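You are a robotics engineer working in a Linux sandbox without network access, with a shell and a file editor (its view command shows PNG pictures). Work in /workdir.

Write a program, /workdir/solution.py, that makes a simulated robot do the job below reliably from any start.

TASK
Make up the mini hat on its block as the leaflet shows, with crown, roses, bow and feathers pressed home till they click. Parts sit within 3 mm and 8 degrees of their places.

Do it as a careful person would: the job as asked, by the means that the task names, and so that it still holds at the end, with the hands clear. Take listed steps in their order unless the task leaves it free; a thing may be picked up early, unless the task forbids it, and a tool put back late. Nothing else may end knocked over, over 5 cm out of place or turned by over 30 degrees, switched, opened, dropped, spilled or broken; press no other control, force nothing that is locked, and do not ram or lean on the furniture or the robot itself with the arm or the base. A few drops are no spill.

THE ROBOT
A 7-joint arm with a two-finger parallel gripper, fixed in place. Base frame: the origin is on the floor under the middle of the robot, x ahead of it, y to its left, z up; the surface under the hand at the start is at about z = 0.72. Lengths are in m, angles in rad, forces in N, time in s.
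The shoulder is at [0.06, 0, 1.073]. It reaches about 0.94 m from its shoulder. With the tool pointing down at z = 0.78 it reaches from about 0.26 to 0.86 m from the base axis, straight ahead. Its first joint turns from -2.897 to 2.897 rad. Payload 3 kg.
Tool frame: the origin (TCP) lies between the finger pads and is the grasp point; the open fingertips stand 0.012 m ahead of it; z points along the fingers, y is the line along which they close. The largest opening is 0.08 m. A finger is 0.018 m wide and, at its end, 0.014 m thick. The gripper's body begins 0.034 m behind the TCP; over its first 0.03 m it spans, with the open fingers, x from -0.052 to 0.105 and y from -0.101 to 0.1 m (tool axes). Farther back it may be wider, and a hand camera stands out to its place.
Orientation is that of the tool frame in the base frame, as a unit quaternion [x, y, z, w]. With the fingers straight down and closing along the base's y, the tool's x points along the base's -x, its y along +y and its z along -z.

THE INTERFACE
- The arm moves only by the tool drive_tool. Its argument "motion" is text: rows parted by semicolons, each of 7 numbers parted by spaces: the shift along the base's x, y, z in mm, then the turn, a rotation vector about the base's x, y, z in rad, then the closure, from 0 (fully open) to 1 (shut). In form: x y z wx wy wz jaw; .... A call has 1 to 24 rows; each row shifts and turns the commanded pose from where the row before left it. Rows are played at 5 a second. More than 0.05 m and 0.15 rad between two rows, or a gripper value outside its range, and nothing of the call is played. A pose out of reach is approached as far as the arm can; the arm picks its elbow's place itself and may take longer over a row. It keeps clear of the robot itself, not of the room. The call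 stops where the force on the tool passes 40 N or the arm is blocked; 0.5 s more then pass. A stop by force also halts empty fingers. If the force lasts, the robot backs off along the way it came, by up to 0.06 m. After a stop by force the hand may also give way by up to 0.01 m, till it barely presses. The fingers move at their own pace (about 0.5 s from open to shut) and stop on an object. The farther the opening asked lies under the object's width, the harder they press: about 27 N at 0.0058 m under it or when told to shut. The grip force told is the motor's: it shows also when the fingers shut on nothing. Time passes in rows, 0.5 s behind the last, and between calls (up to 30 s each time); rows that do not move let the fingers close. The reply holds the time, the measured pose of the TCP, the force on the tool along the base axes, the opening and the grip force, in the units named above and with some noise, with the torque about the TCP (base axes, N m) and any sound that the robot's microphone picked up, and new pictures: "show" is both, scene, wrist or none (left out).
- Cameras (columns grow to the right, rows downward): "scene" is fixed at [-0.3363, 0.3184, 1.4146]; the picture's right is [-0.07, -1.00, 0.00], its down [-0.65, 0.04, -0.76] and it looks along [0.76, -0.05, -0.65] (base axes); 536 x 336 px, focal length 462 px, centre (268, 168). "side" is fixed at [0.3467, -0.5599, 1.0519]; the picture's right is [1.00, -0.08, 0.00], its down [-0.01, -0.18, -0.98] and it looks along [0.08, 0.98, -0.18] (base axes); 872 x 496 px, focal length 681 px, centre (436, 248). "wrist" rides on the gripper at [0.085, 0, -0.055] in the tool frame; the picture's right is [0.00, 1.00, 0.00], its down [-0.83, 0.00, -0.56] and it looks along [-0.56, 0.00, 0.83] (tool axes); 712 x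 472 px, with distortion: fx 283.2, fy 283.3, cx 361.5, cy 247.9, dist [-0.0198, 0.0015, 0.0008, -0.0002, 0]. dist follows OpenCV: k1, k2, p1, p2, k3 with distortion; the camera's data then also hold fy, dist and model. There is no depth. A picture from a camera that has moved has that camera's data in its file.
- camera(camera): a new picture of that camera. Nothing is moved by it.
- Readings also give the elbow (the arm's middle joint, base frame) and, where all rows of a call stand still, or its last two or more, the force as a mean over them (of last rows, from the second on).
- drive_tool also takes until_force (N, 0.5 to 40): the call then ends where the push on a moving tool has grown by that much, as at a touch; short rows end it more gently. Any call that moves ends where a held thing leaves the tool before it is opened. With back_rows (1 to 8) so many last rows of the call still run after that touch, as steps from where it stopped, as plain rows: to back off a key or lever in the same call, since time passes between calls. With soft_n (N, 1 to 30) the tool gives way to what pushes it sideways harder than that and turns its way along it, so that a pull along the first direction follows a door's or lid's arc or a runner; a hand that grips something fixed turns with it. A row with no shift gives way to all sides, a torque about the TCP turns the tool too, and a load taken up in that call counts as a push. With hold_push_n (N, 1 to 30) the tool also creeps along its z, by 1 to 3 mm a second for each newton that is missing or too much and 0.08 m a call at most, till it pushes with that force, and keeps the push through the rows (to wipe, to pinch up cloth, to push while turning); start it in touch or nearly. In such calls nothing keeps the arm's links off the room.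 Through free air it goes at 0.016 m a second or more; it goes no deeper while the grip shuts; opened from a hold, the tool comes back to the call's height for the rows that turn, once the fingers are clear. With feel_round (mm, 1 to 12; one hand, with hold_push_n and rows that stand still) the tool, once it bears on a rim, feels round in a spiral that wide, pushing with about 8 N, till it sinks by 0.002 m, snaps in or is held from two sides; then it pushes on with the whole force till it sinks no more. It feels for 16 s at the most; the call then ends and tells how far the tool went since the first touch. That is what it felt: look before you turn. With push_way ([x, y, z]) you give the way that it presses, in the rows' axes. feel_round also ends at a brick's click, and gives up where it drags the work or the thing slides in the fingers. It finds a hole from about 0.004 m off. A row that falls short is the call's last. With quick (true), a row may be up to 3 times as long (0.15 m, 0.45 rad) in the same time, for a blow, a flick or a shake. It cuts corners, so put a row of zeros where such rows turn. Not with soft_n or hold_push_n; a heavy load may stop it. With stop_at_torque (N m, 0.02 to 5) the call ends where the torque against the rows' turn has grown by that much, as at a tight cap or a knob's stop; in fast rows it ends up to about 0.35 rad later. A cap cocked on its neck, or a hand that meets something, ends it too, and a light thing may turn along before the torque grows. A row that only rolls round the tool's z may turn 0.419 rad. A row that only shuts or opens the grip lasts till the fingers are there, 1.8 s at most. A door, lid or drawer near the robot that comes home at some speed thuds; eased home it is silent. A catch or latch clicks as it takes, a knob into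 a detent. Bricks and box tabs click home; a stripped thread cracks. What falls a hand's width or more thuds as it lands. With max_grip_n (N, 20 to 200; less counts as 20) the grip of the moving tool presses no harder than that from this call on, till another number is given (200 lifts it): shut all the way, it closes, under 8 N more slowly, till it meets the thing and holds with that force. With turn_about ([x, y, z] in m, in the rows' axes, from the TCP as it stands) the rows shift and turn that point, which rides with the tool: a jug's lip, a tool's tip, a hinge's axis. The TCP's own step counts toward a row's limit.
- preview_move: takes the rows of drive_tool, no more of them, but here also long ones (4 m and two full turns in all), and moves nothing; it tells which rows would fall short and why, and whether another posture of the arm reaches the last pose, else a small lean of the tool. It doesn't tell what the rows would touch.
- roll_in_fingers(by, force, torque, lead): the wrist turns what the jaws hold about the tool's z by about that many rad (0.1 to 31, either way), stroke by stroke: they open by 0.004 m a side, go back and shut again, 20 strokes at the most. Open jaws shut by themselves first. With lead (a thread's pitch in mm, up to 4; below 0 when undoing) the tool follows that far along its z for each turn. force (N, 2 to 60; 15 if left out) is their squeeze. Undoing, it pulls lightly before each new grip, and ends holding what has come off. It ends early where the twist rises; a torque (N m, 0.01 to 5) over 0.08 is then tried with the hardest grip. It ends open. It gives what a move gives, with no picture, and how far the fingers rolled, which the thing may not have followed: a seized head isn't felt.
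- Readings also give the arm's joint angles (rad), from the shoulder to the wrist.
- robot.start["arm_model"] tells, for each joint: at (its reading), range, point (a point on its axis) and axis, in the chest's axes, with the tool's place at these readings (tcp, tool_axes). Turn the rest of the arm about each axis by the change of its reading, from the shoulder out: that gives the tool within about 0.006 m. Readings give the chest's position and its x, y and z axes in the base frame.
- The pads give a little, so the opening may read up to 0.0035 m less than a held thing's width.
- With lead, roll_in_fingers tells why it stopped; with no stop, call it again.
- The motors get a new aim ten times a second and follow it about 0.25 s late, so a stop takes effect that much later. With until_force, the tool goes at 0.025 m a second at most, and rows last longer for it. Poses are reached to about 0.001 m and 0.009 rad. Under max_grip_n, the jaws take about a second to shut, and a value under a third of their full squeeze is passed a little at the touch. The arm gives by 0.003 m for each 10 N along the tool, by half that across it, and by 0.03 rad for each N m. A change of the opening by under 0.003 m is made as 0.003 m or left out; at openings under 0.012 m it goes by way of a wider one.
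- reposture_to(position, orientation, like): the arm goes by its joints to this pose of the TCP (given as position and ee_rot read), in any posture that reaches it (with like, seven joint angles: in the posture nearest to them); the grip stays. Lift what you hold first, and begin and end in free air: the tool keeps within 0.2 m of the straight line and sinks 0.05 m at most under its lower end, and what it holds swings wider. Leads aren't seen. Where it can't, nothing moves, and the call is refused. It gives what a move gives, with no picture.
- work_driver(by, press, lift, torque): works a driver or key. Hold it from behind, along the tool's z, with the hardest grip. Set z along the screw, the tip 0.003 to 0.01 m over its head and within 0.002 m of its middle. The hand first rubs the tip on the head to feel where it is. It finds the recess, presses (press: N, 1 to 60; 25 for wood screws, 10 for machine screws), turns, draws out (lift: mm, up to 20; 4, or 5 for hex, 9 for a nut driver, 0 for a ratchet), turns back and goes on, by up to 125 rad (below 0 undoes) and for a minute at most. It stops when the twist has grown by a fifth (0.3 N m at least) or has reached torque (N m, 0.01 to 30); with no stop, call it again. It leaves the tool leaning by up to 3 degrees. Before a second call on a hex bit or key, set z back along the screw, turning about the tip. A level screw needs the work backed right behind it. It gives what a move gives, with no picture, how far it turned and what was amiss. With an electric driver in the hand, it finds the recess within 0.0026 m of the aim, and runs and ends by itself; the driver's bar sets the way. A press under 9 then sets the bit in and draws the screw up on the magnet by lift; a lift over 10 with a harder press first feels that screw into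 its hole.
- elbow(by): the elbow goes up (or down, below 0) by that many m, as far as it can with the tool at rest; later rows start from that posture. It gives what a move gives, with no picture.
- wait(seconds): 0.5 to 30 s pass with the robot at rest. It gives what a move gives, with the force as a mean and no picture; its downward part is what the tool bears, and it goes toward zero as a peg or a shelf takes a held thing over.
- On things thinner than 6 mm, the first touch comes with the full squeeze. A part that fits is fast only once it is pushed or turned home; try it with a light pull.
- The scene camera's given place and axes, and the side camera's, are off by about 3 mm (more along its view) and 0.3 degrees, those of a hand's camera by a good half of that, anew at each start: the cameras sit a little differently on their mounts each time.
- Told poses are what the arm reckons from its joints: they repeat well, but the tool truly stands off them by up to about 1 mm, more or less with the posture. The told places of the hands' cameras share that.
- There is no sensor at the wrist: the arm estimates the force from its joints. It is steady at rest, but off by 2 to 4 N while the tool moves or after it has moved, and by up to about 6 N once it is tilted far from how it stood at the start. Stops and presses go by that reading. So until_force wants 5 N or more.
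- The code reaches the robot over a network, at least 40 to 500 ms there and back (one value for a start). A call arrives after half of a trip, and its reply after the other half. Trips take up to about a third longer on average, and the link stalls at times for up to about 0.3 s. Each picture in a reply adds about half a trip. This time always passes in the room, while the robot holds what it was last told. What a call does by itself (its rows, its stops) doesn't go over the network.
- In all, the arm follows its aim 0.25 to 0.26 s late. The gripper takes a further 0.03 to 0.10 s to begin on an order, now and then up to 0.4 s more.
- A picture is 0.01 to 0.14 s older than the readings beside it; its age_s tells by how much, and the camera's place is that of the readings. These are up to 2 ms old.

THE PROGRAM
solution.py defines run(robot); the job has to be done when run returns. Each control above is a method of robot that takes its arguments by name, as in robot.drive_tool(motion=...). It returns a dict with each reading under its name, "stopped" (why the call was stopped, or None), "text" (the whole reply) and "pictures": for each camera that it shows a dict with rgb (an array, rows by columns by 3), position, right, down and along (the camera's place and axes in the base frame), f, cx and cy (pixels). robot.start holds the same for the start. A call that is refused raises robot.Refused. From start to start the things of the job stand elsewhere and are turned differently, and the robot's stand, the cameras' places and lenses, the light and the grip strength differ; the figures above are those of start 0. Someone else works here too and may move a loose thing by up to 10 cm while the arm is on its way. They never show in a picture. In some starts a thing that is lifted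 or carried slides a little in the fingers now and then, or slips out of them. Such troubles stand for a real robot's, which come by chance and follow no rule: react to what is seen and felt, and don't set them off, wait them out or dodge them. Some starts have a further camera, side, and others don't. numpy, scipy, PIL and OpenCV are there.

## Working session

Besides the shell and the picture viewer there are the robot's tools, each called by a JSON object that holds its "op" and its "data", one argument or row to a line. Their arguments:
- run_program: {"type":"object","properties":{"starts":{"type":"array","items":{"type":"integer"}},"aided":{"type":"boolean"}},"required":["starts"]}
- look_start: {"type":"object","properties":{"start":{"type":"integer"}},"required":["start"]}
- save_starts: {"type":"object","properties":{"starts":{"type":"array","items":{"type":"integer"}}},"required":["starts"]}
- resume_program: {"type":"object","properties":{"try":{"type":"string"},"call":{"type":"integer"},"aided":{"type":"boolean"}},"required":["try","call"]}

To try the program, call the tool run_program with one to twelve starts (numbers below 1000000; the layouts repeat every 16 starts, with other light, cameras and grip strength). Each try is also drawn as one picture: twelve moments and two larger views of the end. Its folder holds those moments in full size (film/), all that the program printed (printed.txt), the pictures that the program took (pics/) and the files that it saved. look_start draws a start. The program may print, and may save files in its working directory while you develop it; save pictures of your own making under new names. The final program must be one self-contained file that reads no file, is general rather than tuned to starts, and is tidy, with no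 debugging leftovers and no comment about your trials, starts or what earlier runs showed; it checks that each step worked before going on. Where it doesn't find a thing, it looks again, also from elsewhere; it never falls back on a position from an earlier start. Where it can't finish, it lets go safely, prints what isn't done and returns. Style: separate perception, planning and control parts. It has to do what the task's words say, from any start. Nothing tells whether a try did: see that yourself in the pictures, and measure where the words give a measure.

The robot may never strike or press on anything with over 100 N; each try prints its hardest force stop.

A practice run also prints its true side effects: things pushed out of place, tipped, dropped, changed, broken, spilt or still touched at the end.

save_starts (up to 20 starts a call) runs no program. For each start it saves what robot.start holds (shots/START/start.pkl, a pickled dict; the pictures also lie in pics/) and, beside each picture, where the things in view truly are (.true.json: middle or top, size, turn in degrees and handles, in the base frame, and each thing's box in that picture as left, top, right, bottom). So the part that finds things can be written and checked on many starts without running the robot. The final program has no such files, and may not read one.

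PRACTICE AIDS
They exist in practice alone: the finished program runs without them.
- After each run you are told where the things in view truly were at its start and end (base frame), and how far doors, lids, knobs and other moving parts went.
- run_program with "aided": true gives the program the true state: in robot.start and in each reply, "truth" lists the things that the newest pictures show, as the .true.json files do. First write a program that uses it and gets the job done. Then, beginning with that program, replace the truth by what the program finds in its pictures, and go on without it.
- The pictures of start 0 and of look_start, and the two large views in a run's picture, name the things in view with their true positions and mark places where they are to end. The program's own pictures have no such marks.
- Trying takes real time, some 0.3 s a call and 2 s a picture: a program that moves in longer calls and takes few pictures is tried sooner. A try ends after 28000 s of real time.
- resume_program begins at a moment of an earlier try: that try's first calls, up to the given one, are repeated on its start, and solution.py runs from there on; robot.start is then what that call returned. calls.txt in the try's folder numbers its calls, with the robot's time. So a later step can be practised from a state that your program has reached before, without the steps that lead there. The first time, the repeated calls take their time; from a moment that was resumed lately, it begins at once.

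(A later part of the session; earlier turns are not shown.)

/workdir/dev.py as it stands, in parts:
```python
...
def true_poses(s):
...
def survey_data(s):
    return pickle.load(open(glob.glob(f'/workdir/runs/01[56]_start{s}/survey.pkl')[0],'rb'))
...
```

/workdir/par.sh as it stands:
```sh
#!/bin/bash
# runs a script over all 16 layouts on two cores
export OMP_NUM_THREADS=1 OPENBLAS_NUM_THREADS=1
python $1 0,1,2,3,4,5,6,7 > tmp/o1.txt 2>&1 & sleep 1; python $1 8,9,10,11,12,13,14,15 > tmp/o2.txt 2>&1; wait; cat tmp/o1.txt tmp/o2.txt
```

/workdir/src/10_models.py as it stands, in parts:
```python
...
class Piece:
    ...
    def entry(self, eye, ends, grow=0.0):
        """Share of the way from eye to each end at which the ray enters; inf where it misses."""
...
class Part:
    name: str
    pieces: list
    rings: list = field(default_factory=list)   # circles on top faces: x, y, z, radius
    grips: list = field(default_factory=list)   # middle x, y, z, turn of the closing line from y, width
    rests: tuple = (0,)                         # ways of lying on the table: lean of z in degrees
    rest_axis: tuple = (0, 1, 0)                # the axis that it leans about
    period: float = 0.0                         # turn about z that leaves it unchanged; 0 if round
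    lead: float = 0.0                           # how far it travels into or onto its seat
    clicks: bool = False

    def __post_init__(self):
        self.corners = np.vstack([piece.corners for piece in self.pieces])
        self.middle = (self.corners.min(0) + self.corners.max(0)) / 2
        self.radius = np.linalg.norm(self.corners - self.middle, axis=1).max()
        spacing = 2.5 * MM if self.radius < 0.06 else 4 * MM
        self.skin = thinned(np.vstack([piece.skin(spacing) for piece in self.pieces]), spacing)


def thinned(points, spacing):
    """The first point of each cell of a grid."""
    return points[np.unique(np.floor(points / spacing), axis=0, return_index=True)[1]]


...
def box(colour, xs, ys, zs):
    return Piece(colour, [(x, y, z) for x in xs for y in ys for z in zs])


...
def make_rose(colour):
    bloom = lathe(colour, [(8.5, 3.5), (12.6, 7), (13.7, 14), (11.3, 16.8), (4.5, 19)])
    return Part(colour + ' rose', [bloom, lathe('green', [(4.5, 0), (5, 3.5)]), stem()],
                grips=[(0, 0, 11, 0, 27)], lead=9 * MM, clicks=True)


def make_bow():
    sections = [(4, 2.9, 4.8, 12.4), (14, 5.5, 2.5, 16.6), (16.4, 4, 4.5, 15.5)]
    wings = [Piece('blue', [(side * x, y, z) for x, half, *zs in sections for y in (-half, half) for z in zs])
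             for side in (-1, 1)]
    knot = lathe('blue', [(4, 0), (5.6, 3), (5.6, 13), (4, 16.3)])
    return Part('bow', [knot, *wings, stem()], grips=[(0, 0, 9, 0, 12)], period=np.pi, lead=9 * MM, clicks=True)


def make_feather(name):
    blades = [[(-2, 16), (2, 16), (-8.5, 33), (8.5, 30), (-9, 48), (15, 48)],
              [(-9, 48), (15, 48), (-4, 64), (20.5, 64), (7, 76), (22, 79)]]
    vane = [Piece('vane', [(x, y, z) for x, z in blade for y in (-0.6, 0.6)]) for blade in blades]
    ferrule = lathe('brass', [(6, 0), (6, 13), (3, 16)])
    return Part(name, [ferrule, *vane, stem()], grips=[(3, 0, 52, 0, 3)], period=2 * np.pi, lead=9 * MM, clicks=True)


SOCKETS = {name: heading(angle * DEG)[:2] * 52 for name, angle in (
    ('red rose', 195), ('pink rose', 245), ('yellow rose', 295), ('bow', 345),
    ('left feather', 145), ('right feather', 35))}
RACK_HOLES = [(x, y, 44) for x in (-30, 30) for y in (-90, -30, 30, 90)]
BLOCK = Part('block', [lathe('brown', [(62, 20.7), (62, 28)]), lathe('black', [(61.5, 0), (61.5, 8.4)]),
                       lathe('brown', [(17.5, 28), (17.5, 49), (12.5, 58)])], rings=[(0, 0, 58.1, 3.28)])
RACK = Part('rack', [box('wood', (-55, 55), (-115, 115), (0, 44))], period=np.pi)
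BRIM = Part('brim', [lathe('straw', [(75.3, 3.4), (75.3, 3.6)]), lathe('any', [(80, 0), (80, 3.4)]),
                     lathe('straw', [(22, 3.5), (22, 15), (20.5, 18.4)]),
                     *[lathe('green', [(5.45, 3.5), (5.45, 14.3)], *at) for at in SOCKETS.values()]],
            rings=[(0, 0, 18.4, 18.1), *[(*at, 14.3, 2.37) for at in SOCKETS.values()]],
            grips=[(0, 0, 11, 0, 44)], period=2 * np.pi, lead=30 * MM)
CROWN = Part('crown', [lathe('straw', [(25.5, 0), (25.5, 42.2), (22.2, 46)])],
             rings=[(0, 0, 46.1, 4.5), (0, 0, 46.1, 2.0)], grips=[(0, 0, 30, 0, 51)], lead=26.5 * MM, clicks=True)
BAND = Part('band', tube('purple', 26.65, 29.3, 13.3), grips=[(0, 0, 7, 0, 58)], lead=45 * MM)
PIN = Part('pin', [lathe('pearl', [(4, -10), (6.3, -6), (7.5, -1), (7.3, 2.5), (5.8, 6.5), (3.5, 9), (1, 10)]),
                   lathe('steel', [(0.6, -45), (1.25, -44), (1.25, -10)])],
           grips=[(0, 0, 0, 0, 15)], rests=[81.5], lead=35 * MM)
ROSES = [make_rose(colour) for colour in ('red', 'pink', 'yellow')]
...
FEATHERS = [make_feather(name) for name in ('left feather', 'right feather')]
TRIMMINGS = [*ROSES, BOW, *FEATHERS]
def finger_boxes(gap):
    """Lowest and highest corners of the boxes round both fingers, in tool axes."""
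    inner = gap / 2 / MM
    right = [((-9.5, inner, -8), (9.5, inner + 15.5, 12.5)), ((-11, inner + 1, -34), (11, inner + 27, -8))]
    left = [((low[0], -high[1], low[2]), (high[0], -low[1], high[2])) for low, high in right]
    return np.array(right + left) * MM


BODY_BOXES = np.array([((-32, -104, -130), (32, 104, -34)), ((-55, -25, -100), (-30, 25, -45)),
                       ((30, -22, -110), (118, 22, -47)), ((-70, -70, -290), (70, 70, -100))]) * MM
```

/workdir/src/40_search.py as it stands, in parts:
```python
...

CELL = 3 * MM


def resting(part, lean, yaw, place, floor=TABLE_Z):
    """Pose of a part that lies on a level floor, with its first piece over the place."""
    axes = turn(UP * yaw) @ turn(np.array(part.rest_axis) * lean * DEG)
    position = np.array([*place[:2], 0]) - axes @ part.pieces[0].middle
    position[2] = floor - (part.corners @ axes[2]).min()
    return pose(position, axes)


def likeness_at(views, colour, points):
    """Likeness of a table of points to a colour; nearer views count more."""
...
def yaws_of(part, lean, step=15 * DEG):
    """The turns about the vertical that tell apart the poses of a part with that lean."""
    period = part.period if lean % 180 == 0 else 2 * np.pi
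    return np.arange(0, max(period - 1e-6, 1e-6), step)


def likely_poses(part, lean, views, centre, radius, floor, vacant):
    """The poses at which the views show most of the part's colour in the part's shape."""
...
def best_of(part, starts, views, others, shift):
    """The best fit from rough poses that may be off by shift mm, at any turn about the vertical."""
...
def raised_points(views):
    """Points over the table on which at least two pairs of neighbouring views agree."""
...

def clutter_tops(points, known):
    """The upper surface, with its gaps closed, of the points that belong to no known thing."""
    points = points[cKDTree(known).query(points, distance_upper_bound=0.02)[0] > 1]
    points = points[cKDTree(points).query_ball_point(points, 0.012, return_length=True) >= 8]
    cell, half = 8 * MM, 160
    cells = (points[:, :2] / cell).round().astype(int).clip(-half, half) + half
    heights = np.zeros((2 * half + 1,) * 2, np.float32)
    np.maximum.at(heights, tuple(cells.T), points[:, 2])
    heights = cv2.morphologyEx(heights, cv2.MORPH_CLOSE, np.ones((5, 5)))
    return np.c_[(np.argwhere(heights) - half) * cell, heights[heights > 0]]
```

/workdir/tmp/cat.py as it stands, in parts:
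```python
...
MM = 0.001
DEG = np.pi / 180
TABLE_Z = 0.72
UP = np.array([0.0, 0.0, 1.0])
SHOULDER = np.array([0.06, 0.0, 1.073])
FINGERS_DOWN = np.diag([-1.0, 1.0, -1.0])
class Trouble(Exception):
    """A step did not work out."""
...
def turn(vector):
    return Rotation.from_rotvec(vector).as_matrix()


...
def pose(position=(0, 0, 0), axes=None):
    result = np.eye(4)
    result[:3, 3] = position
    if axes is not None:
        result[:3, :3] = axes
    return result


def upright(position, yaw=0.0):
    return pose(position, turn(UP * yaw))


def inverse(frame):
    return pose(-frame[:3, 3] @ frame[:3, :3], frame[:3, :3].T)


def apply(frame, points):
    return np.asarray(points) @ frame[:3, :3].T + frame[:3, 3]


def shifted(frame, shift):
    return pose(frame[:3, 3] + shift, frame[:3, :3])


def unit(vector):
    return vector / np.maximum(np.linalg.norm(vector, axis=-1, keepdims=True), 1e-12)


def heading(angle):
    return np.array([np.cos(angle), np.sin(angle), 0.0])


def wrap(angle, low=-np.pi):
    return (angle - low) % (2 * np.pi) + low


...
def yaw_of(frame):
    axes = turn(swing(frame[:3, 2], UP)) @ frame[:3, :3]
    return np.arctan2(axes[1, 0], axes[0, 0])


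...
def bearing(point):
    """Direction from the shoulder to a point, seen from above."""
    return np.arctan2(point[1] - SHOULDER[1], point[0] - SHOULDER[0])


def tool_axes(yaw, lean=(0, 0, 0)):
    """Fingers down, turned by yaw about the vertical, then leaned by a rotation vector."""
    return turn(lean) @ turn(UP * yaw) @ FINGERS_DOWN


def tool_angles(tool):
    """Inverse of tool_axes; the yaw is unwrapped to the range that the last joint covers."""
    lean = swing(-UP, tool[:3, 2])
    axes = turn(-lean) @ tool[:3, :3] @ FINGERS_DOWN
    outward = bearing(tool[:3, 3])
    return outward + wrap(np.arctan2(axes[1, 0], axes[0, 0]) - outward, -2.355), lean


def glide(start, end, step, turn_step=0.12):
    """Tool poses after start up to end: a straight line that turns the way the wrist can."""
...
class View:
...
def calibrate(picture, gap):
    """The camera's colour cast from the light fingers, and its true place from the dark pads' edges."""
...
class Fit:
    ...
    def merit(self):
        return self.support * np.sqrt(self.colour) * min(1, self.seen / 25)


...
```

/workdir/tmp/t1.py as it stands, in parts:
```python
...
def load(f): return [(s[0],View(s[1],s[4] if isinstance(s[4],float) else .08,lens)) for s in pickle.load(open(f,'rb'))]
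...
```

View /workdir/tmp/a.png

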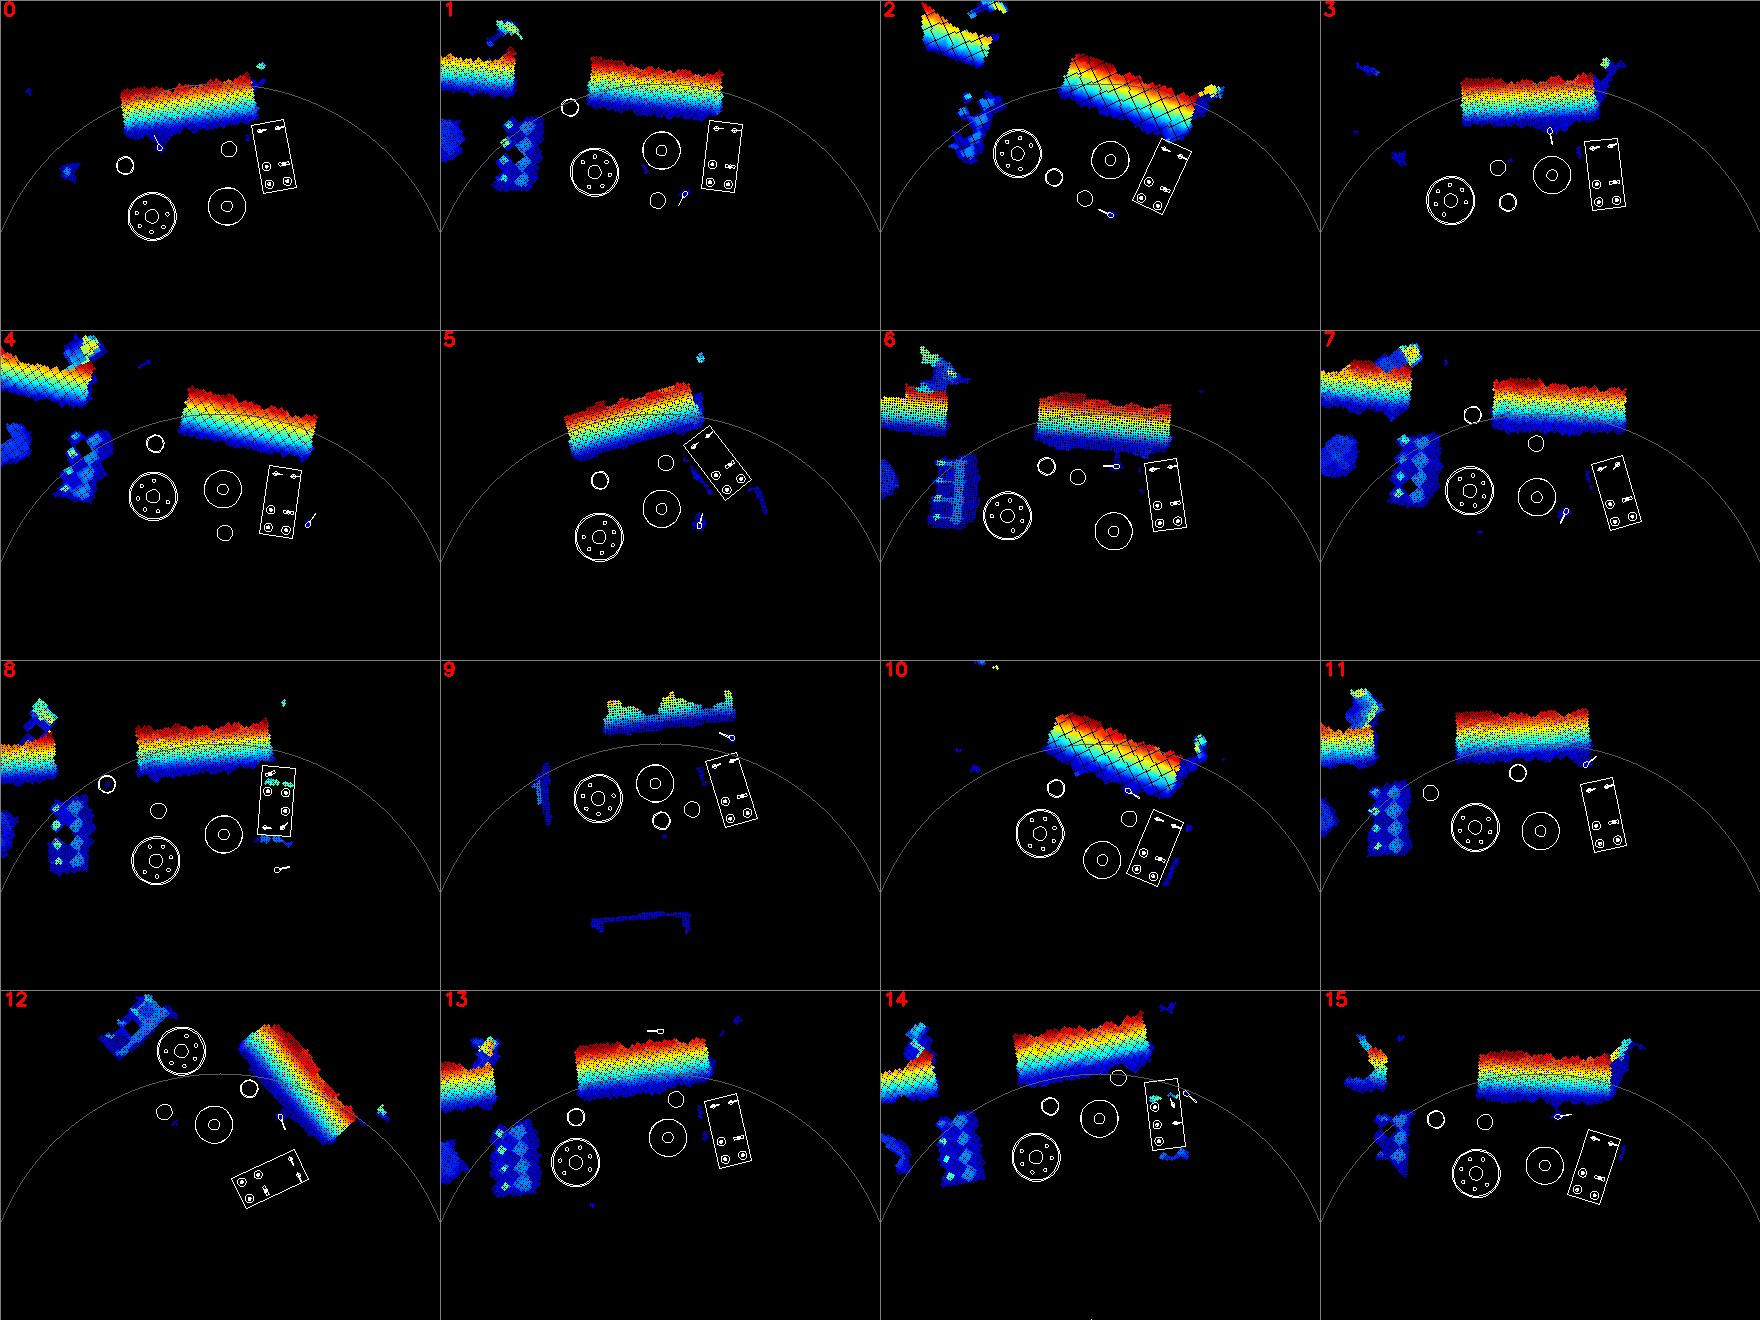

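```bash
cd /workdir && python - <<'E'
s=open('src/40_search.py').read()
a=s.index('def clutter_tops')
s=s[:a]+'''def clutter_tops(points, known):
    """The upper surface, with its gaps closed, of the points that belong to no known thing."""
    points = points[cKDTree(known).query(points, distance_upper_bound=0.02)[0] > 1]
    points = points[cKDTree(points).query_ball_point(points, 0.012, return_length=True) >= 8]
    points = points[cKDTree(points[points[:, 2] > TABLE_Z + 0.028]).query(points)[0] < 0.02]
    cell, half = 8 * MM, 160
    cells = (points[:, :2] / cell).round().astype(int).clip(-half, half) + half
    heights = np.zeros((2 * half + 1,) * 2, np.float32)
    np.maximum.at(heights, tuple(cells.T), points[:, 2])
    heights = cv2.morphologyEx(heights, cv2.MORPH_CLOSE, np.ones((5, 5)))
    return np.c_[(np.argwhere(heights) - half) * cell, heights[heights > 0]]


class World:
    """Where the things are, as far as the pictures have told."""

    def __init__(self):
        self.poses = {}
        self.seated = []                    # the parts that are on the hat
        self.raised = np.zeros((0, 3))      # points over the table, of known things and others
        self.clutter = np.zeros((0, 3))
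        self.on_table = []                  # points known to lie on the table

    def others(self, part):
        return [(other, frame) for other, frame in self.poses.items() if other is not part]

    def skins(self, without=None):
        return np.vstack([np.zeros((1, 3))] + [apply(frame, part.skin) for part, frame in self.others(without)])

    def note(self, part, frame):
        """Takes a new pose over; the hat moves as a whole, and the rack with what stands in it."""
        if part in self.poses and (part in (BLOCK, RACK) or part in self.seated):
            change = frame @ inverse(self.poses[part])
            for other in [p for p in TRIMMINGS if self.in_rack(p)] if part is RACK else [BLOCK, *self.seated]:
                self.poses[other] = change @ self.poses[other]
        self.poses[part] = frame

    def holes(self):
        return apply(self.poses[RACK], np.array(RACK_HOLES) * MM) if RACK in self.poses else np.zeros((0, 3))

    def in_rack(self, part):
        return part in self.poses and np.any(np.linalg.norm(self.holes() - self.poses[part][:3, 3], axis=1) < 0.01)

    def map_clutter(self):
        self.clutter = clutter_tops(self.raised, self.skins())

    def search(self, part, views, centre, radius):
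        """Looks for a loose part in the holes of the rack and on the table round centre."""
        others = self.others(part)
        taken = cKDTree(np.vstack([self.skins(part), self.clutter])[:, :2])

        def vacant(point):
            return taken.query(point[:2])[0] > 5 * MM and np.linalg.norm((point - SHOULDER)[:2]) < 0.95

        found = self.search_rack(part, views) if part in TRIMMINGS else Fit(np.eye(4))
        for lean in part.rests:
            if found.merit() < SURE:
                starts = likely_poses(part, lean, views, centre, radius, TABLE_Z, vacant)
                found = max(found, best_of(part, starts, views, others, max(6, 160 * part.radius)), key=Fit.merit)
        return found

    def search_rack(self, part, views):
        piece, others = part.pieces[0], self.others(part)
        starts = [upright(hole, yaw_of(self.poses[RACK])) for hole in self.holes()
                  if all(np.linalg.norm(hole - frame[:3, 3]) > 0.01 for _, frame in others)]
        core = 0.6 * piece.corners + 0.4 * piece.middle
        starts.sort(key=lambda start: -likeness_at(views, piece.colour, apply(start, core)[None]).mean())
        return best_of(part, starts[:2], views, others, 1.5)
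'''
s=s.replace("CELL = 3 * MM\n","CELL = 3 * MM\nFAIR, SURE = 0.36, 0.52     # merits of a fit that pass where a part is expected, and anywhere\n")
open('src/40_search.py','w').write(s)
s=open('src/10_models.py').read()
s=s.replace("grips=[(0, 0, 11, 0, 27)], lead=9 * MM","grips=[(0, 0, 11, 0, 27)], rests=(), lead=9 * MM").replace("grips=[(0, 0, 9, 0, 12)], period","grips=[(0, 0, 9, 0, 12)], rests=(), period").replace("grips=[(3, 0, 52, 0, 3)], period","grips=[(3, 0, 52, 0, 3)], rests=(), period")
s=s.replace("rests=[81.5]","rests=(81.5,)")
open('src/10_models.py','w').write(s)
E
cat > src/50_plan.py <<'E'


# ======================================================================================
# Planning
# ======================================================================================

HOVER = 0.05    # height over a grasp at which the hand stops to look


def seat_of(part):
    """The thing that a part goes on, and the part's pose there."""
    if part is BRIM:
        return BLOCK, pose(UP * 28 * MM)
    if part is PIN:
        return CROWN, pose(UP * 56 * MM)
    if part in TRIMMINGS:
        return BRIM, pose(np.array([*SOCKETS[part.name], 14.3]) * MM)
    return BRIM, pose(UP * (3.5 if part is CROWN else 4) * MM)


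def seat_goals(part, world):
    """The poses in which a part is rightly seated, each with a cost."""
    base, seat = seat_of(part)
    seat = world.poses[base] @ seat
    if part is BRIM:
        # The hand comes in from the roses' side with the pin, which is easiest half sideways to the arm.
        facing = bearing(seat[:3, 3]) - np.pi / 2
        return [(upright(seat[:3, 3], facing + turned * DEG), abs(abs(turned) - 45) / 60) for turned in range(-75, 76, 15)]
    spins = np.arange(0, 2 * np.pi - 1e-6, part.period or 15 * DEG)
    return [(seat @ upright((0, 0, 0), spin), 0.3 * (part in ROSES and spin > 0)) for spin in spins]


def strain(tools):
    """How awkward each tool pose is for the arm; inf where it is beyond reach."""
    along = tools[..., :3, 2]
    wrist = tools[..., :3, 3] - 0.207 * along - SHOULDER
    wrist = wrist - 0.088 * unit(wrist - np.sum(wrist * along, -1, keepdims=True) * along)
    stretch, outward = np.linalg.norm(wrist, axis=-1), np.arctan2(wrist[..., 1], wrist[..., 0])
    slope = (np.arccos(np.clip((stretch ** 2 + 0.0476) / (0.786 * stretch), -1, 1))
             - np.arcsin(wrist[..., 2] / stretch) + 12 * DEG)
    forearm = np.stack([np.cos(outward) * np.cos(slope), np.sin(outward) * np.cos(slope), -np.sin(slope)], -1)
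    bend = np.arccos(np.clip(np.sum(forearm * along, -1), -1, 1))
    yaw = np.arctan2(-tools[..., 1, 0] - tools[..., 0, 1], tools[..., 1, 1] - tools[..., 0, 0])
    roll = np.abs(wrap(yaw - outward - 0.75))
    tilt = np.arccos(np.clip(-along[..., 2], -1, 1))
    cost = (np.exp((np.minimum(stretch, 0.705) - 0.705) / 0.015) + 0.5 * (roll / 2.6) ** 6
            + np.exp(-(bend / (22 * DEG)) ** 2) + tilt / (30 * DEG))
    return np.where((stretch < 0.705) & (stretch > 0.22) & (roll < 2.6) & (tilt < 55 * DEG), cost, np.inf)


def hand_boxes(gap):
    return np.vstack([finger_boxes(gap), BODY_BOXES])


def box_distances(boxes, points):
    """Distance of each point from each box."""
    outside = np.maximum(np.maximum(boxes[:, None, 0] - points, points - boxes[:, None, 1]), 0)
    return np.sqrt(np.einsum('ijk,ijk->ij', outside, outside))


def heights_over_table(boxes, tools):
    """Height of each box's lowest corner, for each tool pose."""
    upward = tools[..., None, 2, :3]
    return tools[..., None, 2, 3] + np.minimum(boxes[:, 0] * upward, boxes[:, 1] * upward).sum(-1) - TABLE_Z


def tightness(clearances):
    """Cost of the clearances of the hand's boxes; the body wants more room than the fingers."""
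    room = np.array([1.5] * 4 + [5] * 4) * MM
    cost = np.sum(0.8 * np.exp(-np.maximum(clearances, 0) / room), -1)
    return np.where(np.all(clearances > 0.45 * room, -1), cost, np.inf)


class Space:
    """The room that the hand has while it handles one part."""

    def __init__(self, world, part=None):
        self.world, self.part = world, part
        tall = thinned(world.clutter[world.clutter[:, 2] > TABLE_Z + 0.23], 0.02)
        walls = [tall + UP * rise for rise in np.arange(0.04, 0.4, 0.04)]
        known = world.skins(part)
        self.points = np.vstack([known, world.clutter, *walls])
        self.margins = np.where(np.arange(len(self.points)) < len(known), 0, 6 * MM)
        self.costs, self.banned = {}, []

    def clearances(self, tool, boxes):
        """Distance from each box to the nearest obstacle other than the table, up to 3 cm."""
        lowest = heights_over_table(boxes, tool).min() + TABLE_Z
        local = apply(inverse(tool), self.points)
        near = ((self.points[:, 2] > lowest - 0.03) & np.all(local > boxes[:, 0].min(0) - 0.03, 1)
                & np.all(local < boxes[:, 1].max(0) + 0.03, 1))
        return (box_distances(boxes, local[near]) - self.margins[near]).min(1, initial=0.03)

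    def cost(self, tool, gap):
        """Cost of coming straight down to a pose."""
        for banned in self.banned:
            if np.linalg.norm((banned - tool)[:3, 3]) < 0.02 and np.linalg.norm((banned - tool)[:3, :3]) < 0.3:
                return np.inf
        key = ((tool.round(4) + 0.0).tobytes(), gap)
        if key not in self.costs:
            boxes = hand_boxes(gap)
            clearances = self.clearances(tool, boxes)
            if np.isfinite(tightness(clearances)):
                clearances = np.minimum(clearances, self.clearances(shifted(tool, UP * 0.03), boxes))
            self.costs[key] = float(tightness(clearances))
        return self.costs[key]

    def route(self, start, end, boxes):
        """Corners of the lowest clear way from start to end: up, across and down."""
        def clearance(corners):
            tools = np.array([corners[0], *glide(*corners, 0.025, 0.2)])
            if np.isinf(strain(tools[[0, -1]])).any() and corners[0][2, 3] > lowest:
                return -1.0
            return min(min(self.clearances(tool, boxes).min(), heights_over_table(boxes, tool).min()) for tool in tools)

        lowest, tried = max(start[2, 3], end[2, 3]), []
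        for height in lowest + np.arange(0, 0.25, 0.02):
            corners = [shifted(tool, UP * (height - tool[2, 3])) for tool in (start, end)]
            tried.append((clearance(corners), corners))
            if tried[-1][0] > 0.02:
                break
        room, corners = max(tried, key=lambda entry: entry[0])
        if room < 2 * MM:
            raise Trouble('no clear way for the hand')
        return [*corners, end]

    def viewpoints(self, target):
        """Tool poses from which the camera sees a point, one for each side that it can come from."""
        outward = bearing(target)
        farthest = max(np.linalg.norm((target - SHOULDER)[:2]), 0.6)
        for side in (0, 70, -70, 180, 35, -35, 125):
            for lean, ahead, distance in ((0, 0.07, 0.17), (0, 0, 0.19), (25, 0.03, 0.2), (25, 0.03, 0.28), (35, 0, 0.36)):
                axes = tool_axes(outward + side * DEG, heading(outward - np.pi / 2) * lean * DEG)
                tool = pose(target + axes @ (ahead, 0, -distance), axes)
                if (np.isfinite(strain(tool)) and np.linalg.norm((tool[:3, 3] - SHOULDER)[:2]) <= farthest + MM
                        and tool[2, 3] > TABLE_Z + 0.16 and self.clearances(tool, hand_boxes(0.08)).min() > 0.02):
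                    yield tool
                    break

    def free_spots(self, radius):
        """Places on the table with room round them, the best first."""
        table = np.array(self.world.on_table)[:, :2]
        grid = np.stack(np.meshgrid(*(np.arange(low, high, 0.01) for low, high in zip(table.min(0), table.max(0)))), -1)
        sides = ConvexHull(table).equations
        grid = grid[np.all(grid @ sides[:, :2].T + sides[:, 2] < 0, -1)]
        room = cKDTree(self.points[:, :2]).query(grid)[0]
        worth = np.minimum(room, 0.12) - 0.15 * np.abs(np.linalg.norm(grid - SHOULDER[:2], axis=1) - 0.54)
        spots = []
        for index in np.argsort(-worth):
            if room[index] > radius and len(spots) < 3 and all(np.linalg.norm(grid[index] - spot) > 0.06 for spot in spots):
                spots.append(grid[index])
        return spots


@dataclass
class Transfer:
    """A way to take a part up and to bring it to a goal."""
    grip: np.ndarray    # the tool in the part's frame
    width: float
    goal: np.ndarray
    cost: float


def open_gap(width):
    return min(width + 14 * MM, 0.08)


def release_gap(width):
    return max(width + 6 * MM, 14 * MM)


def grips_of(part, middle, across):
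    """Tool poses in the part's frame that close on it at middle, and their costs."""
    spins = np.arange(0, 360, 180 if part.period and part is not BRIM else 15)
    pitches = [sign * pitch for pitch in (12, 25, 37, 45, 57, 70, 82, 90) for sign in (1, -1)] + [0]
    spin, pitch, aside, deep = (v.ravel() for v in np.meshgrid(spins, pitches, (0, -4.5, 4.5), (0, 2, 4, 6, 8)))
    grips = np.tile(np.eye(4), (len(spin), 1, 1))
    grips[:, :3, :3] = turn(np.outer(spin + across, UP * DEG)) @ FINGERS_DOWN @ turn(np.outer(-pitch, (0, DEG, 0)))
    grips[:, :3, 3] = middle - np.einsum('ijk,ik->ij', grips[:, :3, :3], np.c_[aside, 0 * aside, deep] * MM)
    return grips, 0.05 * deep + 0.08 * np.abs(aside)


def goal_costs(part, grips, width, goals):
    """For each goal and grip, the cost of the hand's pose there before obstacles are counted."""
    frames = np.array([goal for goal, _ in goals])
    tools = frames[:, None] @ grips
    costs = (np.array([cost for _, cost in goals])[:, None] + strain(tools)
             + tightness(heights_over_table(hand_boxes(release_gap(width)), tools)))
    if part in TRIMMINGS:
        # From outside of the brim the camera sees the socket.
        costs -= 0.3 * grips[:, :3, 0] @ unit(np.array([*SOCKETS[part.name], 0])) * 0
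    return costs


def best_goal(space, grip, width, goals, costs):
    """The cheapest goal for a grip once obstacles are counted, with its cost."""
    best = (np.inf, None)
    for index in np.argsort(costs):
        if costs[index] >= best[0]:
            break
        cost = costs[index] + space.cost(goals[index][0] @ grip, release_gap(width))
        if cost < best[0]:
            best = (cost, goals[index][0])
    return best


def best_transfer(part, start, goals, space, seating):
    """The cheapest way to bring a part from start to one of the goals; None if there is none."""
    best = Transfer(None, 0, None, np.inf)
    for *middle, across, width in part.grips:
        grips, costs = grips_of(part, np.array(middle) * MM, across)
        width, boxes = width * MM, hand_boxes(open_gap(width * MM))
        costs = costs + strain(start @ grips) + tightness(heights_over_table(boxes, start @ grips))
        if seating:
            # The camera has to see the end of the part that goes in first.
            costs[grips[:, 2, 0] > np.sin(30 * DEG)] = np.inf
        grips, costs = grips[np.isfinite(costs)], costs[np.isfinite(costs)]
        at_goals = goal_costs(part, grips, width, goals)
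        bounds = costs + at_goals.min(0, initial=np.inf)
        for index in np.argsort(bounds):
            if bounds[index] + 0.3 >= best.cost:
                break
            grip = grips[index]
            own = tightness(box_distances(boxes, apply(inverse(grip), part.skin)).min(1))
            if bounds[index] + own < best.cost:
                cost = own + space.cost(start @ grip, open_gap(width))
                if bounds[index] + cost < best.cost:
                    rest, goal = best_goal(space, grip, width, goals, at_goals[:, index])
                    if costs[index] + cost + rest < best.cost:
                        best = Transfer(grip, width, goal, costs[index] + cost + rest)
    return best if np.isfinite(best.cost) else None


def staging_goals(part, space, seats):
    """Poses on the table from which the part can be brought straight to its seat, each with that cost."""
    for spot in space.free_spots(min(part.radius, 0.045 if part is not BRIM else 0.08) + 0.015):
        goals = []
        for lean in part.rests:
            for yaw in yaws_of(part, lean, 45 * DEG):
                start = resting(part, lean, yaw, spot)
                onward = best_transfer(part, start, seats, space, True)
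                if onward:
                    spins = np.arange(0, 2 * np.pi, 15 * DEG) if len(yaws_of(part, lean)) == 1 else [0]
                    goals += [(start @ upright((0, 0, 0), spin), onward.cost) for spin in spins]
        if goals:
            yield goals
E
cat > tmp/p1.py <<'E'
import sys; sys.path.insert(0,'.')
from dev import *
P={p.name:p for p in [BLOCK,RACK,BRIM,CROWN,BAND,PIN,*TRIMMINGS]}
def desc(T): y,l=tool_angles(T); return 'r%.2f y%d t%d'%(np.linalg.norm((T[:3,3]-SHOULDER)[:2]),(y-bearing(T[:3,3]))/DEG,np.linalg.norm(l)/DEG)
for s in map(int,sys.argv[1].split(',')):
    S,p0=survey_data(s); lens=calibrate(p0,.08); TP=true_poses(s); V=[View(p,.08,lens) for p in S]
    w=World()
    if os.path.exists(f'tmp/r{s}.npy'): w.raised=np.load(f'tmp/r{s}.npy')
    else: w.raised=raised_points(V); np.save(f'tmp/r{s}.npy',w.raised)
    w.poses={P[n]:T for n,T in TP.items()}; w.map_clutter(); w.on_table=[p for k in (BLOCK,BRIM,CROWN,BAND,PIN,RACK) for p in apply(w.poses[k],k.corners)]
    line='%d'%s; t0=time.time()
    for part in (BRIM,CROWN,BAND,*TRIMMINGS,PIN):
        sp=Space(w,part); seats=seat_goals(part,w); st=w.poses[part]; t=time.time()
        pl=best_transfer(part,st,seats,sp,True); tag=''
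        if pl is None:
            for goals in staging_goals(part,sp,seats):
                p1=best_transfer(part,st,goals,sp,False)
                if p1: tag='VIA(%s > %s c%.1f) '%(desc(st@p1.grip),desc(p1.goal@p1.grip),p1.cost); st=p1.goal; pl=best_transfer(part,st,seats,sp,True); break
        if pl is None: line+='\n   %s NONE %.0fs'%(part.name,time.time()-t); w.poses[part]=seats[0][0]; continue
        m=apply(inverse(pl.grip),np.array(part.grips[0][:3])*MM)*1000
        if tag or pl.cost>3.2 or part is PIN or s==6: line+='\n   %s %s%s > %s at(%.0f,%.0f) c%.1f %.0fs'%(part.name,tag,desc(st@pl.grip),desc(pl.goal@pl.grip),m[0],m[2],pl.cost,time.time()-t)
        w.poses[part]=pl.goal; w.seated.append(part)
    print(line,'total %.0fs'%(time.time()-t0),flush=True)
E
./par.sh tmp/p1.py
```

```text
0
   left feather NONE 0s
   pin NONE 0s total 4s
1
   pin NONE 1s total 3s
2
   pin NONE 0s total 3s
3
   pin NONE 0s total 3s
4
   pin NONE 1s total 3s
5
   pin NONE 1s total 2s
6
   brim r0.54 y21 t0 > r0.40 y-45 t0 at(0,8) c2.1 0s
   crown r0.58 y1 t12 > r0.40 y0 t12 at(0,0) c1.1 0s
   band r0.64 y-18 t0 > r0.40 y-45 t0 at(0,8) c2.5 0s
   red rose r0.50 y-6 t12 > r0.35 y-4 t11 at(0,8) c1.9 0s
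   pink rose r0.52 y29 t0 > r0.35 y47 t0 at(0,6) c1.8 1s
   yellow rose r0.47 y78 t0 > r0.38 y97 t0 at(0,6) c1.9 1s
   bow r0.55 y125 t0 > r0.43 y-38 t0 at(0,8) c1.7 0s
   left feather r0.63 y114 t0 > r0.39 y127 t0 at(0,0) c1.0 0s
   right feather r0.65 y119 t0 > r0.45 y136 t0 at(0,0) c0.9 0s
   pin NONE 1s total 4s
7
   band VIA(r0.81 y140 t25 > r0.53 y-2 t25 c7.6) r0.53 y42 t0 > r0.51 y-45 t0 at(0,8) c2.4 1s
   pin NONE 1s total 4s
8
   pin NONE 1s total 4s
9
   pin NONE 1s total 2s
10
   pin NONE 1s total 4s
11
   pin NONE 0s total 2s
12
   brim NONE 1s
   pin NONE 0s total 4s
13
   pin NONE 1s total 2s
14
   pin NONE 1s total 3s
15
   pin NONE 0s total 3s
```

```bash
cd /workdir && python - <<'E'
s=open('src/50_plan.py').read()
a=s.index("    forearm = np.stack"); b=s.index("    yaw = np.arctan2(-tools")
s=s[:a]+"""    bend = np.arctan2(-along[..., 2], along[..., 0] * np.cos(outward) + along[..., 1] * np.sin(outward)) - slope
"""+s[b:]
s=s.replace("+ np.exp(-(bend / (22 * DEG)) ** 2) +","+ (np.minimum(bend + 5 * DEG, 0) / (25 * DEG)) ** 2 +")
s=s.replace("return CROWN, pose(UP * 56 * MM)","return CROWN, pose(UP * 56 * MM)")
s=s.replace("    seat = world.poses[base] @ seat\n","    seat = shifted(world.poses[base] @ seat, UP * part.drop)\n")
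s=s.replace('"""The poses in which a part is rightly seated, each with a cost."""','"""The poses in which a part may be let go at its seat, each with a cost."""')
open('src/50_plan.py','w').write(s)
s=open('src/10_models.py').read()
s=s.replace("    clicks: bool = False\n","    drop: float = 0.0                           # how much of that it slides by its own weight\n    clicks: bool = False\n")
s=s.replace("rests=(81.5,), lead=35 * MM","rests=(81.5,), lead=35 * MM, drop=5 * MM")
open('src/10_models.py','w').write(s)
E
./par.sh tmp/p1.py
cat > tmp/p2.py <<'E'
import sys; sys.path.insert(0,'.')
from dev import *
P={p.name:p for p in [BLOCK,RACK,BRIM,CROWN,BAND,PIN,*TRIMMINGS]}
for s in range(16):
    TP=true_poses(s); w=World(); w.raised=np.load(f'tmp/r{s}.npy'); w.poses={P[n]:T for n,T in TP.items()}; w.map_clutter()
    line='%2d'%s
    for f in FEATHERS:
        sp=Space(w,f); sp.points=sp.points[sp.margins>0]; sp.margins=sp.margins[sp.margins>0]*0
        for z,x in ((52,3),(66,10)):
            line+=' %5.1f'%max(sp.clearances(w.poses[f]@pose((x*MM,0,z*MM),turn(UP*k)@FINGERS_DOWN),hand_boxes(.017)).min()*1000 for k in (0,np.pi))
        line+=' r%.2f |'%np.linalg.norm((w.poses[f][:3,3]-SHOULDER)[:2])
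    print(line)
E
python tmp/p2.py
```

```text
0
   left feather NONE 0s
   pin r0.61 y190 t37 > r0.38 y-61 t45 at(-4,8) c6.5 0s total 2s
1
   pin VIA(r0.43 y-15 t0 > r0.54 y57 t0 c5.7) r0.54 y57 t44 > r0.56 y60 t37 at(-5,8) c4.7 0s total 2s
2
   pin VIA(r0.35 y69 t0 > r0.54 y130 t0 c5.7) r0.54 y-49 t44 > r0.53 y-60 t37 at(-5,8) c4.8 0s total 3s
3
   pin NONE 1s total 3s
4
   pin VIA(r0.51 y3 t0 > r0.54 y139 t0 c6.0) r0.54 y-40 t44 > r0.53 y-60 t37 at(-5,8) c4.8 0s total 2s
5
   pin NONE 1s total 2s
6
   brim r0.54 y21 t0 > r0.40 y-45 t0 at(0,8) c0.7 0s
   crown r0.58 y46 t0 > r0.40 y29 t0 at(0,0) c0.1 0s
   band r0.64 y-18 t0 > r0.40 y-45 t0 at(0,8) c1.4 0s
   red rose r0.50 y-6 t0 > r0.35 y-4 t0 at(0,6) c0.5 0s
   pink rose r0.52 y29 t0 > r0.35 y47 t0 at(0,6) c0.5 0s
   yellow rose r0.47 y78 t0 > r0.38 y97 t0 at(0,6) c0.5 0s
   bow r0.55 y125 t0 > r0.43 y-38 t0 at(0,8) c0.6 0s
   left feather r0.63 y114 t0 > r0.39 y127 t0 at(0,0) c0.3 0s
   right feather r0.65 y119 t0 > r0.45 y136 t0 at(0,0) c0.4 0s
   pin NONE 1s total 3s
7
   band VIA(r0.81 y140 t25 > r0.53 y57 t24 c6.5) r0.53 y42 t0 > r0.51 y-45 t0 at(0,8) c1.4 1s
   pin NONE 1s total 3s
8
   pin VIA(r0.41 y133 t0 > r0.54 y64 t0 c5.8) r0.54 y64 t44 > r0.48 y60 t37 at(-5,8) c4.7 0s total 3s
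9
   pin NONE 1s total 2s
10
   pin NONE 1s total 3s
11
   pin NONE 1s total 2s
12
   brim NONE 1s
   pin NONE 1s total 4s
13
   pin NONE 1s total 3s
14
   pin NONE 1s total 3s
15
   pin NONE 1s total 3s
 0   0.4   8.5 r0.64 |  30.0  30.0 r0.67 |
 1   5.3  10.9 r0.66 |  29.7  30.0 r0.68 |
 2   9.9  18.1 r0.61 |  15.2  20.9 r0.61 |
 3  30.0  30.0 r0.60 |  30.0  30.0 r0.62 |
 4  25.9  30.0 r0.62 |  20.4  30.0 r0.63 |
 5  20.9  23.6 r0.69 |   2.3   9.7 r0.73 |
 6  22.4  26.8 r0.62 |  14.9  22.1 r0.65 |
 7  30.0  30.0 r0.63 |  30.0  30.0 r0.67 |
 8  16.2  21.6 r0.68 |  30.0  30.0 r0.69 |
 9  30.0  30.0 r0.73 |  30.0  30.0 r0.77 |
10  30.0  30.0 r0.57 |  30.0  30.0 r0.57 |
11  30.0  30.0 r0.65 |  30.0  30.0 r0.68 |
12  30.0  30.0 r0.55 |  30.0  30.0 r0.52 |
13  30.0  30.0 r0.70 |  30.0  30.0 r0.73 |
14  30.0  30.0 r0.73 |  30.0  30.0 r0.75 |
15  30.0  30.0 r0.60 |  30.0  30.0 r0.60 |
```

```bash
cd /workdir && python - <<'E'
s=open('src/40_search.py').read()
a=s.index('def clutter_tops'); b=s.index('class World')
s=s[:a]+'''def clutter_of(points, known):
    """The points that belong to no known thing, smoothed, with the gaps in their surface closed."""
    points = points[cKDTree(known).query(points, distance_upper_bound=0.02)[0] > 1]
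    points = points[cKDTree(points[points[:, 2] > TABLE_Z + 0.028]).query(points)[0] < 0.02]
    groups = cKDTree(points).query_ball_point(thinned(points, 5 * MM), 0.012)
    points = thinned(np.array([points[group].mean(0) for group in groups if len(group) >= 8]).reshape(-1, 3), 5 * MM)
    cell, half = 8 * MM, 160
    heights = np.zeros((2 * half + 1,) * 2, np.float32)
    np.maximum.at(heights, tuple((points[:, :2] / cell).round().astype(int).clip(-half, half).T + half), points[:, 2])
    closed = cv2.morphologyEx(heights, cv2.MORPH_CLOSE, np.ones((5, 5)))
    gaps = (closed > 0) & (heights == 0)
    return np.vstack([points, np.c_[(np.argwhere(gaps) - half) * cell, closed[gaps] - cell]])


'''+s[b:]
s=s.replace("clutter_tops(","clutter_of(")
open('src/40_search.py','w').write(s)
s=open('src/50_plan.py').read()
s=s.replace("len(known), 0, 6 * MM)","len(known), 0, 3 * MM)")
open('src/50_plan.py','w').write(s)
s=open('src/10_models.py').read()
s=s.replace("grips=[(3, 0, 52, 0, 3)]","grips=[(3, 0, 52, 0, 3), (5, 0, 62, 0, 3)]")
open('src/10_models.py','w').write(s)
E
python tmp/p2.py | head -7
cat > tmp/p3.py <<'E'
import sys; sys.path.insert(0,'.')
from dev import *
P={p.name:p for p in [BLOCK,RACK,BRIM,CROWN,BAND,PIN,*TRIMMINGS]}
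for s in range(16):
    TP=true_poses(s); w=World(); w.raised=np.load(f'tmp/r{s}.npy'); w.poses={P[n]:T for n,T in TP.items()}; w.map_clutter()
    w.on_table=[p for k in (BLOCK,BRIM,CROWN,BAND,PIN,RACK) for p in apply(w.poses[k],k.corners)]
    c=w.clutter; k=c[:,2]>.93; ctr=c[k][np.argmin(np.linalg.norm(c[k]-TP['rack'][:3,3],axis=1))]; L=c[(np.linalg.norm(c-ctr,axis=1)<.25)&(c[:,2]>.76)&(c[:,2]<.96)]
    for it in range(4): m=L.mean(0); n=np.linalg.svd(L-m,full_matrices=False)[2][2]; n*=np.sign(n[2]); d=(L-m)@n; L0=L; L=L[abs(d)<max(.008,2.5*d.std())]
    line='%2d n%d lean %.1f resid %s'%(s,len(c),np.degrees(np.arcsin(n[2])),np.percentile(d,[1,50,99,100])*1000)
    for part in (PIN,BRIM)[:1+(s==12)]:
        if part is PIN:
            for q in (BRIM,CROWN,BAND,*TRIMMINGS): w.poses[q]=seat_goals(q,w)[2 if q is BRIM else 0][0]
        else: w.poses={P[n]:T for n,T in TP.items()}
        sp=Space(w,part); st=w.poses[part]; g,cs=grips_of(part,np.array(part.grips[0][:3])*MM,0); wd=part.grips[0][4]*MM; b=hand_boxes(open_gap(wd))
        a=np.isfinite(strain(st@g)); t=np.isfinite(tightness(heights_over_table(b,st@g))); g=g[a&t]
        own=np.array([np.isfinite(tightness(box_distances(b,apply(inverse(x),part.skin)).min(1))) for x in g]); 
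        ok=[np.isfinite(sp.cost(st@x,open_gap(wd))) for x in g[own]]
        line+=' | %s reach %d table %d own %d free %d spots %d stag %d'%(part.name,a.sum(),len(g),own.sum(),sum(ok),len(sp.free_spots(.055)),len(next(staging_goals(part,sp,seat_goals(part,w)),[])))
    print(line)
E
python tmp/p3.py
```

```text
 0   9.2  15.7 r0.64 |  30.0  30.0 r0.67 |
 1   8.7  15.9 r0.66 |  30.0  30.0 r0.68 |
 2  13.1  24.3 r0.61 |  21.3  29.7 r0.61 |
 3  30.0  30.0 r0.60 |  30.0  30.0 r0.62 |
 4  30.0  30.0 r0.62 |  28.6  30.0 r0.63 |
 5  26.8  30.0 r0.69 |   9.5  18.1 r0.73 |
 6  30.0  30.0 r0.62 |  23.7  30.0 r0.65 |
 0 n3488 lean 30.1 resid [-6.77  0.27  3.32  6.56] | pin reach 988 table 26 own 26 free 11 spots 3 stag 7
 1 n7933 lean 29.8 resid [-6.62  0.14  1.92  7.06] | pin reach 1138 table 26 own 26 free 19 spots 3 stag 7
 2 n6040 lean 29.5 resid [-10.53   0.38   2.41  14.59] | pin reach 960 table 17 own 17 free 11 spots 3 stag 7
 3 n3716 lean 29.3 resid [-6.79  0.27  2.17  7.05] | pin reach 696 table 13 own 13 free 0 spots 3 stag 7
 4 n8670 lean 30.4 resid [-6.79  0.16  3.89  6.13] | pin reach 1093 table 26 own 26 free 12 spots 3 stag 7
 5 n3594 lean 30.2 resid [-6.41  0.25  4.25  7.6 ] | pin reach 1046 table 26 own 26 free 0 spots 3 stag 7
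 6 n7838 lean 29.5 resid [-5.84  0.2   2.51  4.48] | pin reach 1092 table 26 own 26 free 0 spots 3 stag 7
 7 n9719 lean 29.9 resid [-6.58  0.12  2.11  4.29] | pin reach 1140 table 26 own 26 free 0 spots 3 stag 6
 8 n9139 lean 29.3 resid [-6.    0.24  2.77  5.34] | pin reach 1200 table 26 own 26 free 12 spots 3 stag 7Traceback (most recent call last):
  File "/workdir/tmp/p3.py", line 7, in <module>
    c=w.clutter; k=c[:,2]>.93; ctr=c[k][np.argmin(np.linalg.norm(c[k]-TP['rack'][:3,3],axis=1))]; L=c[(np.linalg.norm(c-ctr,axis=1)<.25)&(c[:,2]>.76)&(c[:,2]<.96)]
                                        ~~~~~~~~~^^^^^^^^^^^^^^^^^^^^^^^^^^^^^^^^^^^^^^^^^^^^^^
    return _wrapfunc(a, 'argmin', axis=axis, out=out, **kwds)
    return bound(*args, **kwds)
ValueError: attempt to get argmin of an empty sequence
```

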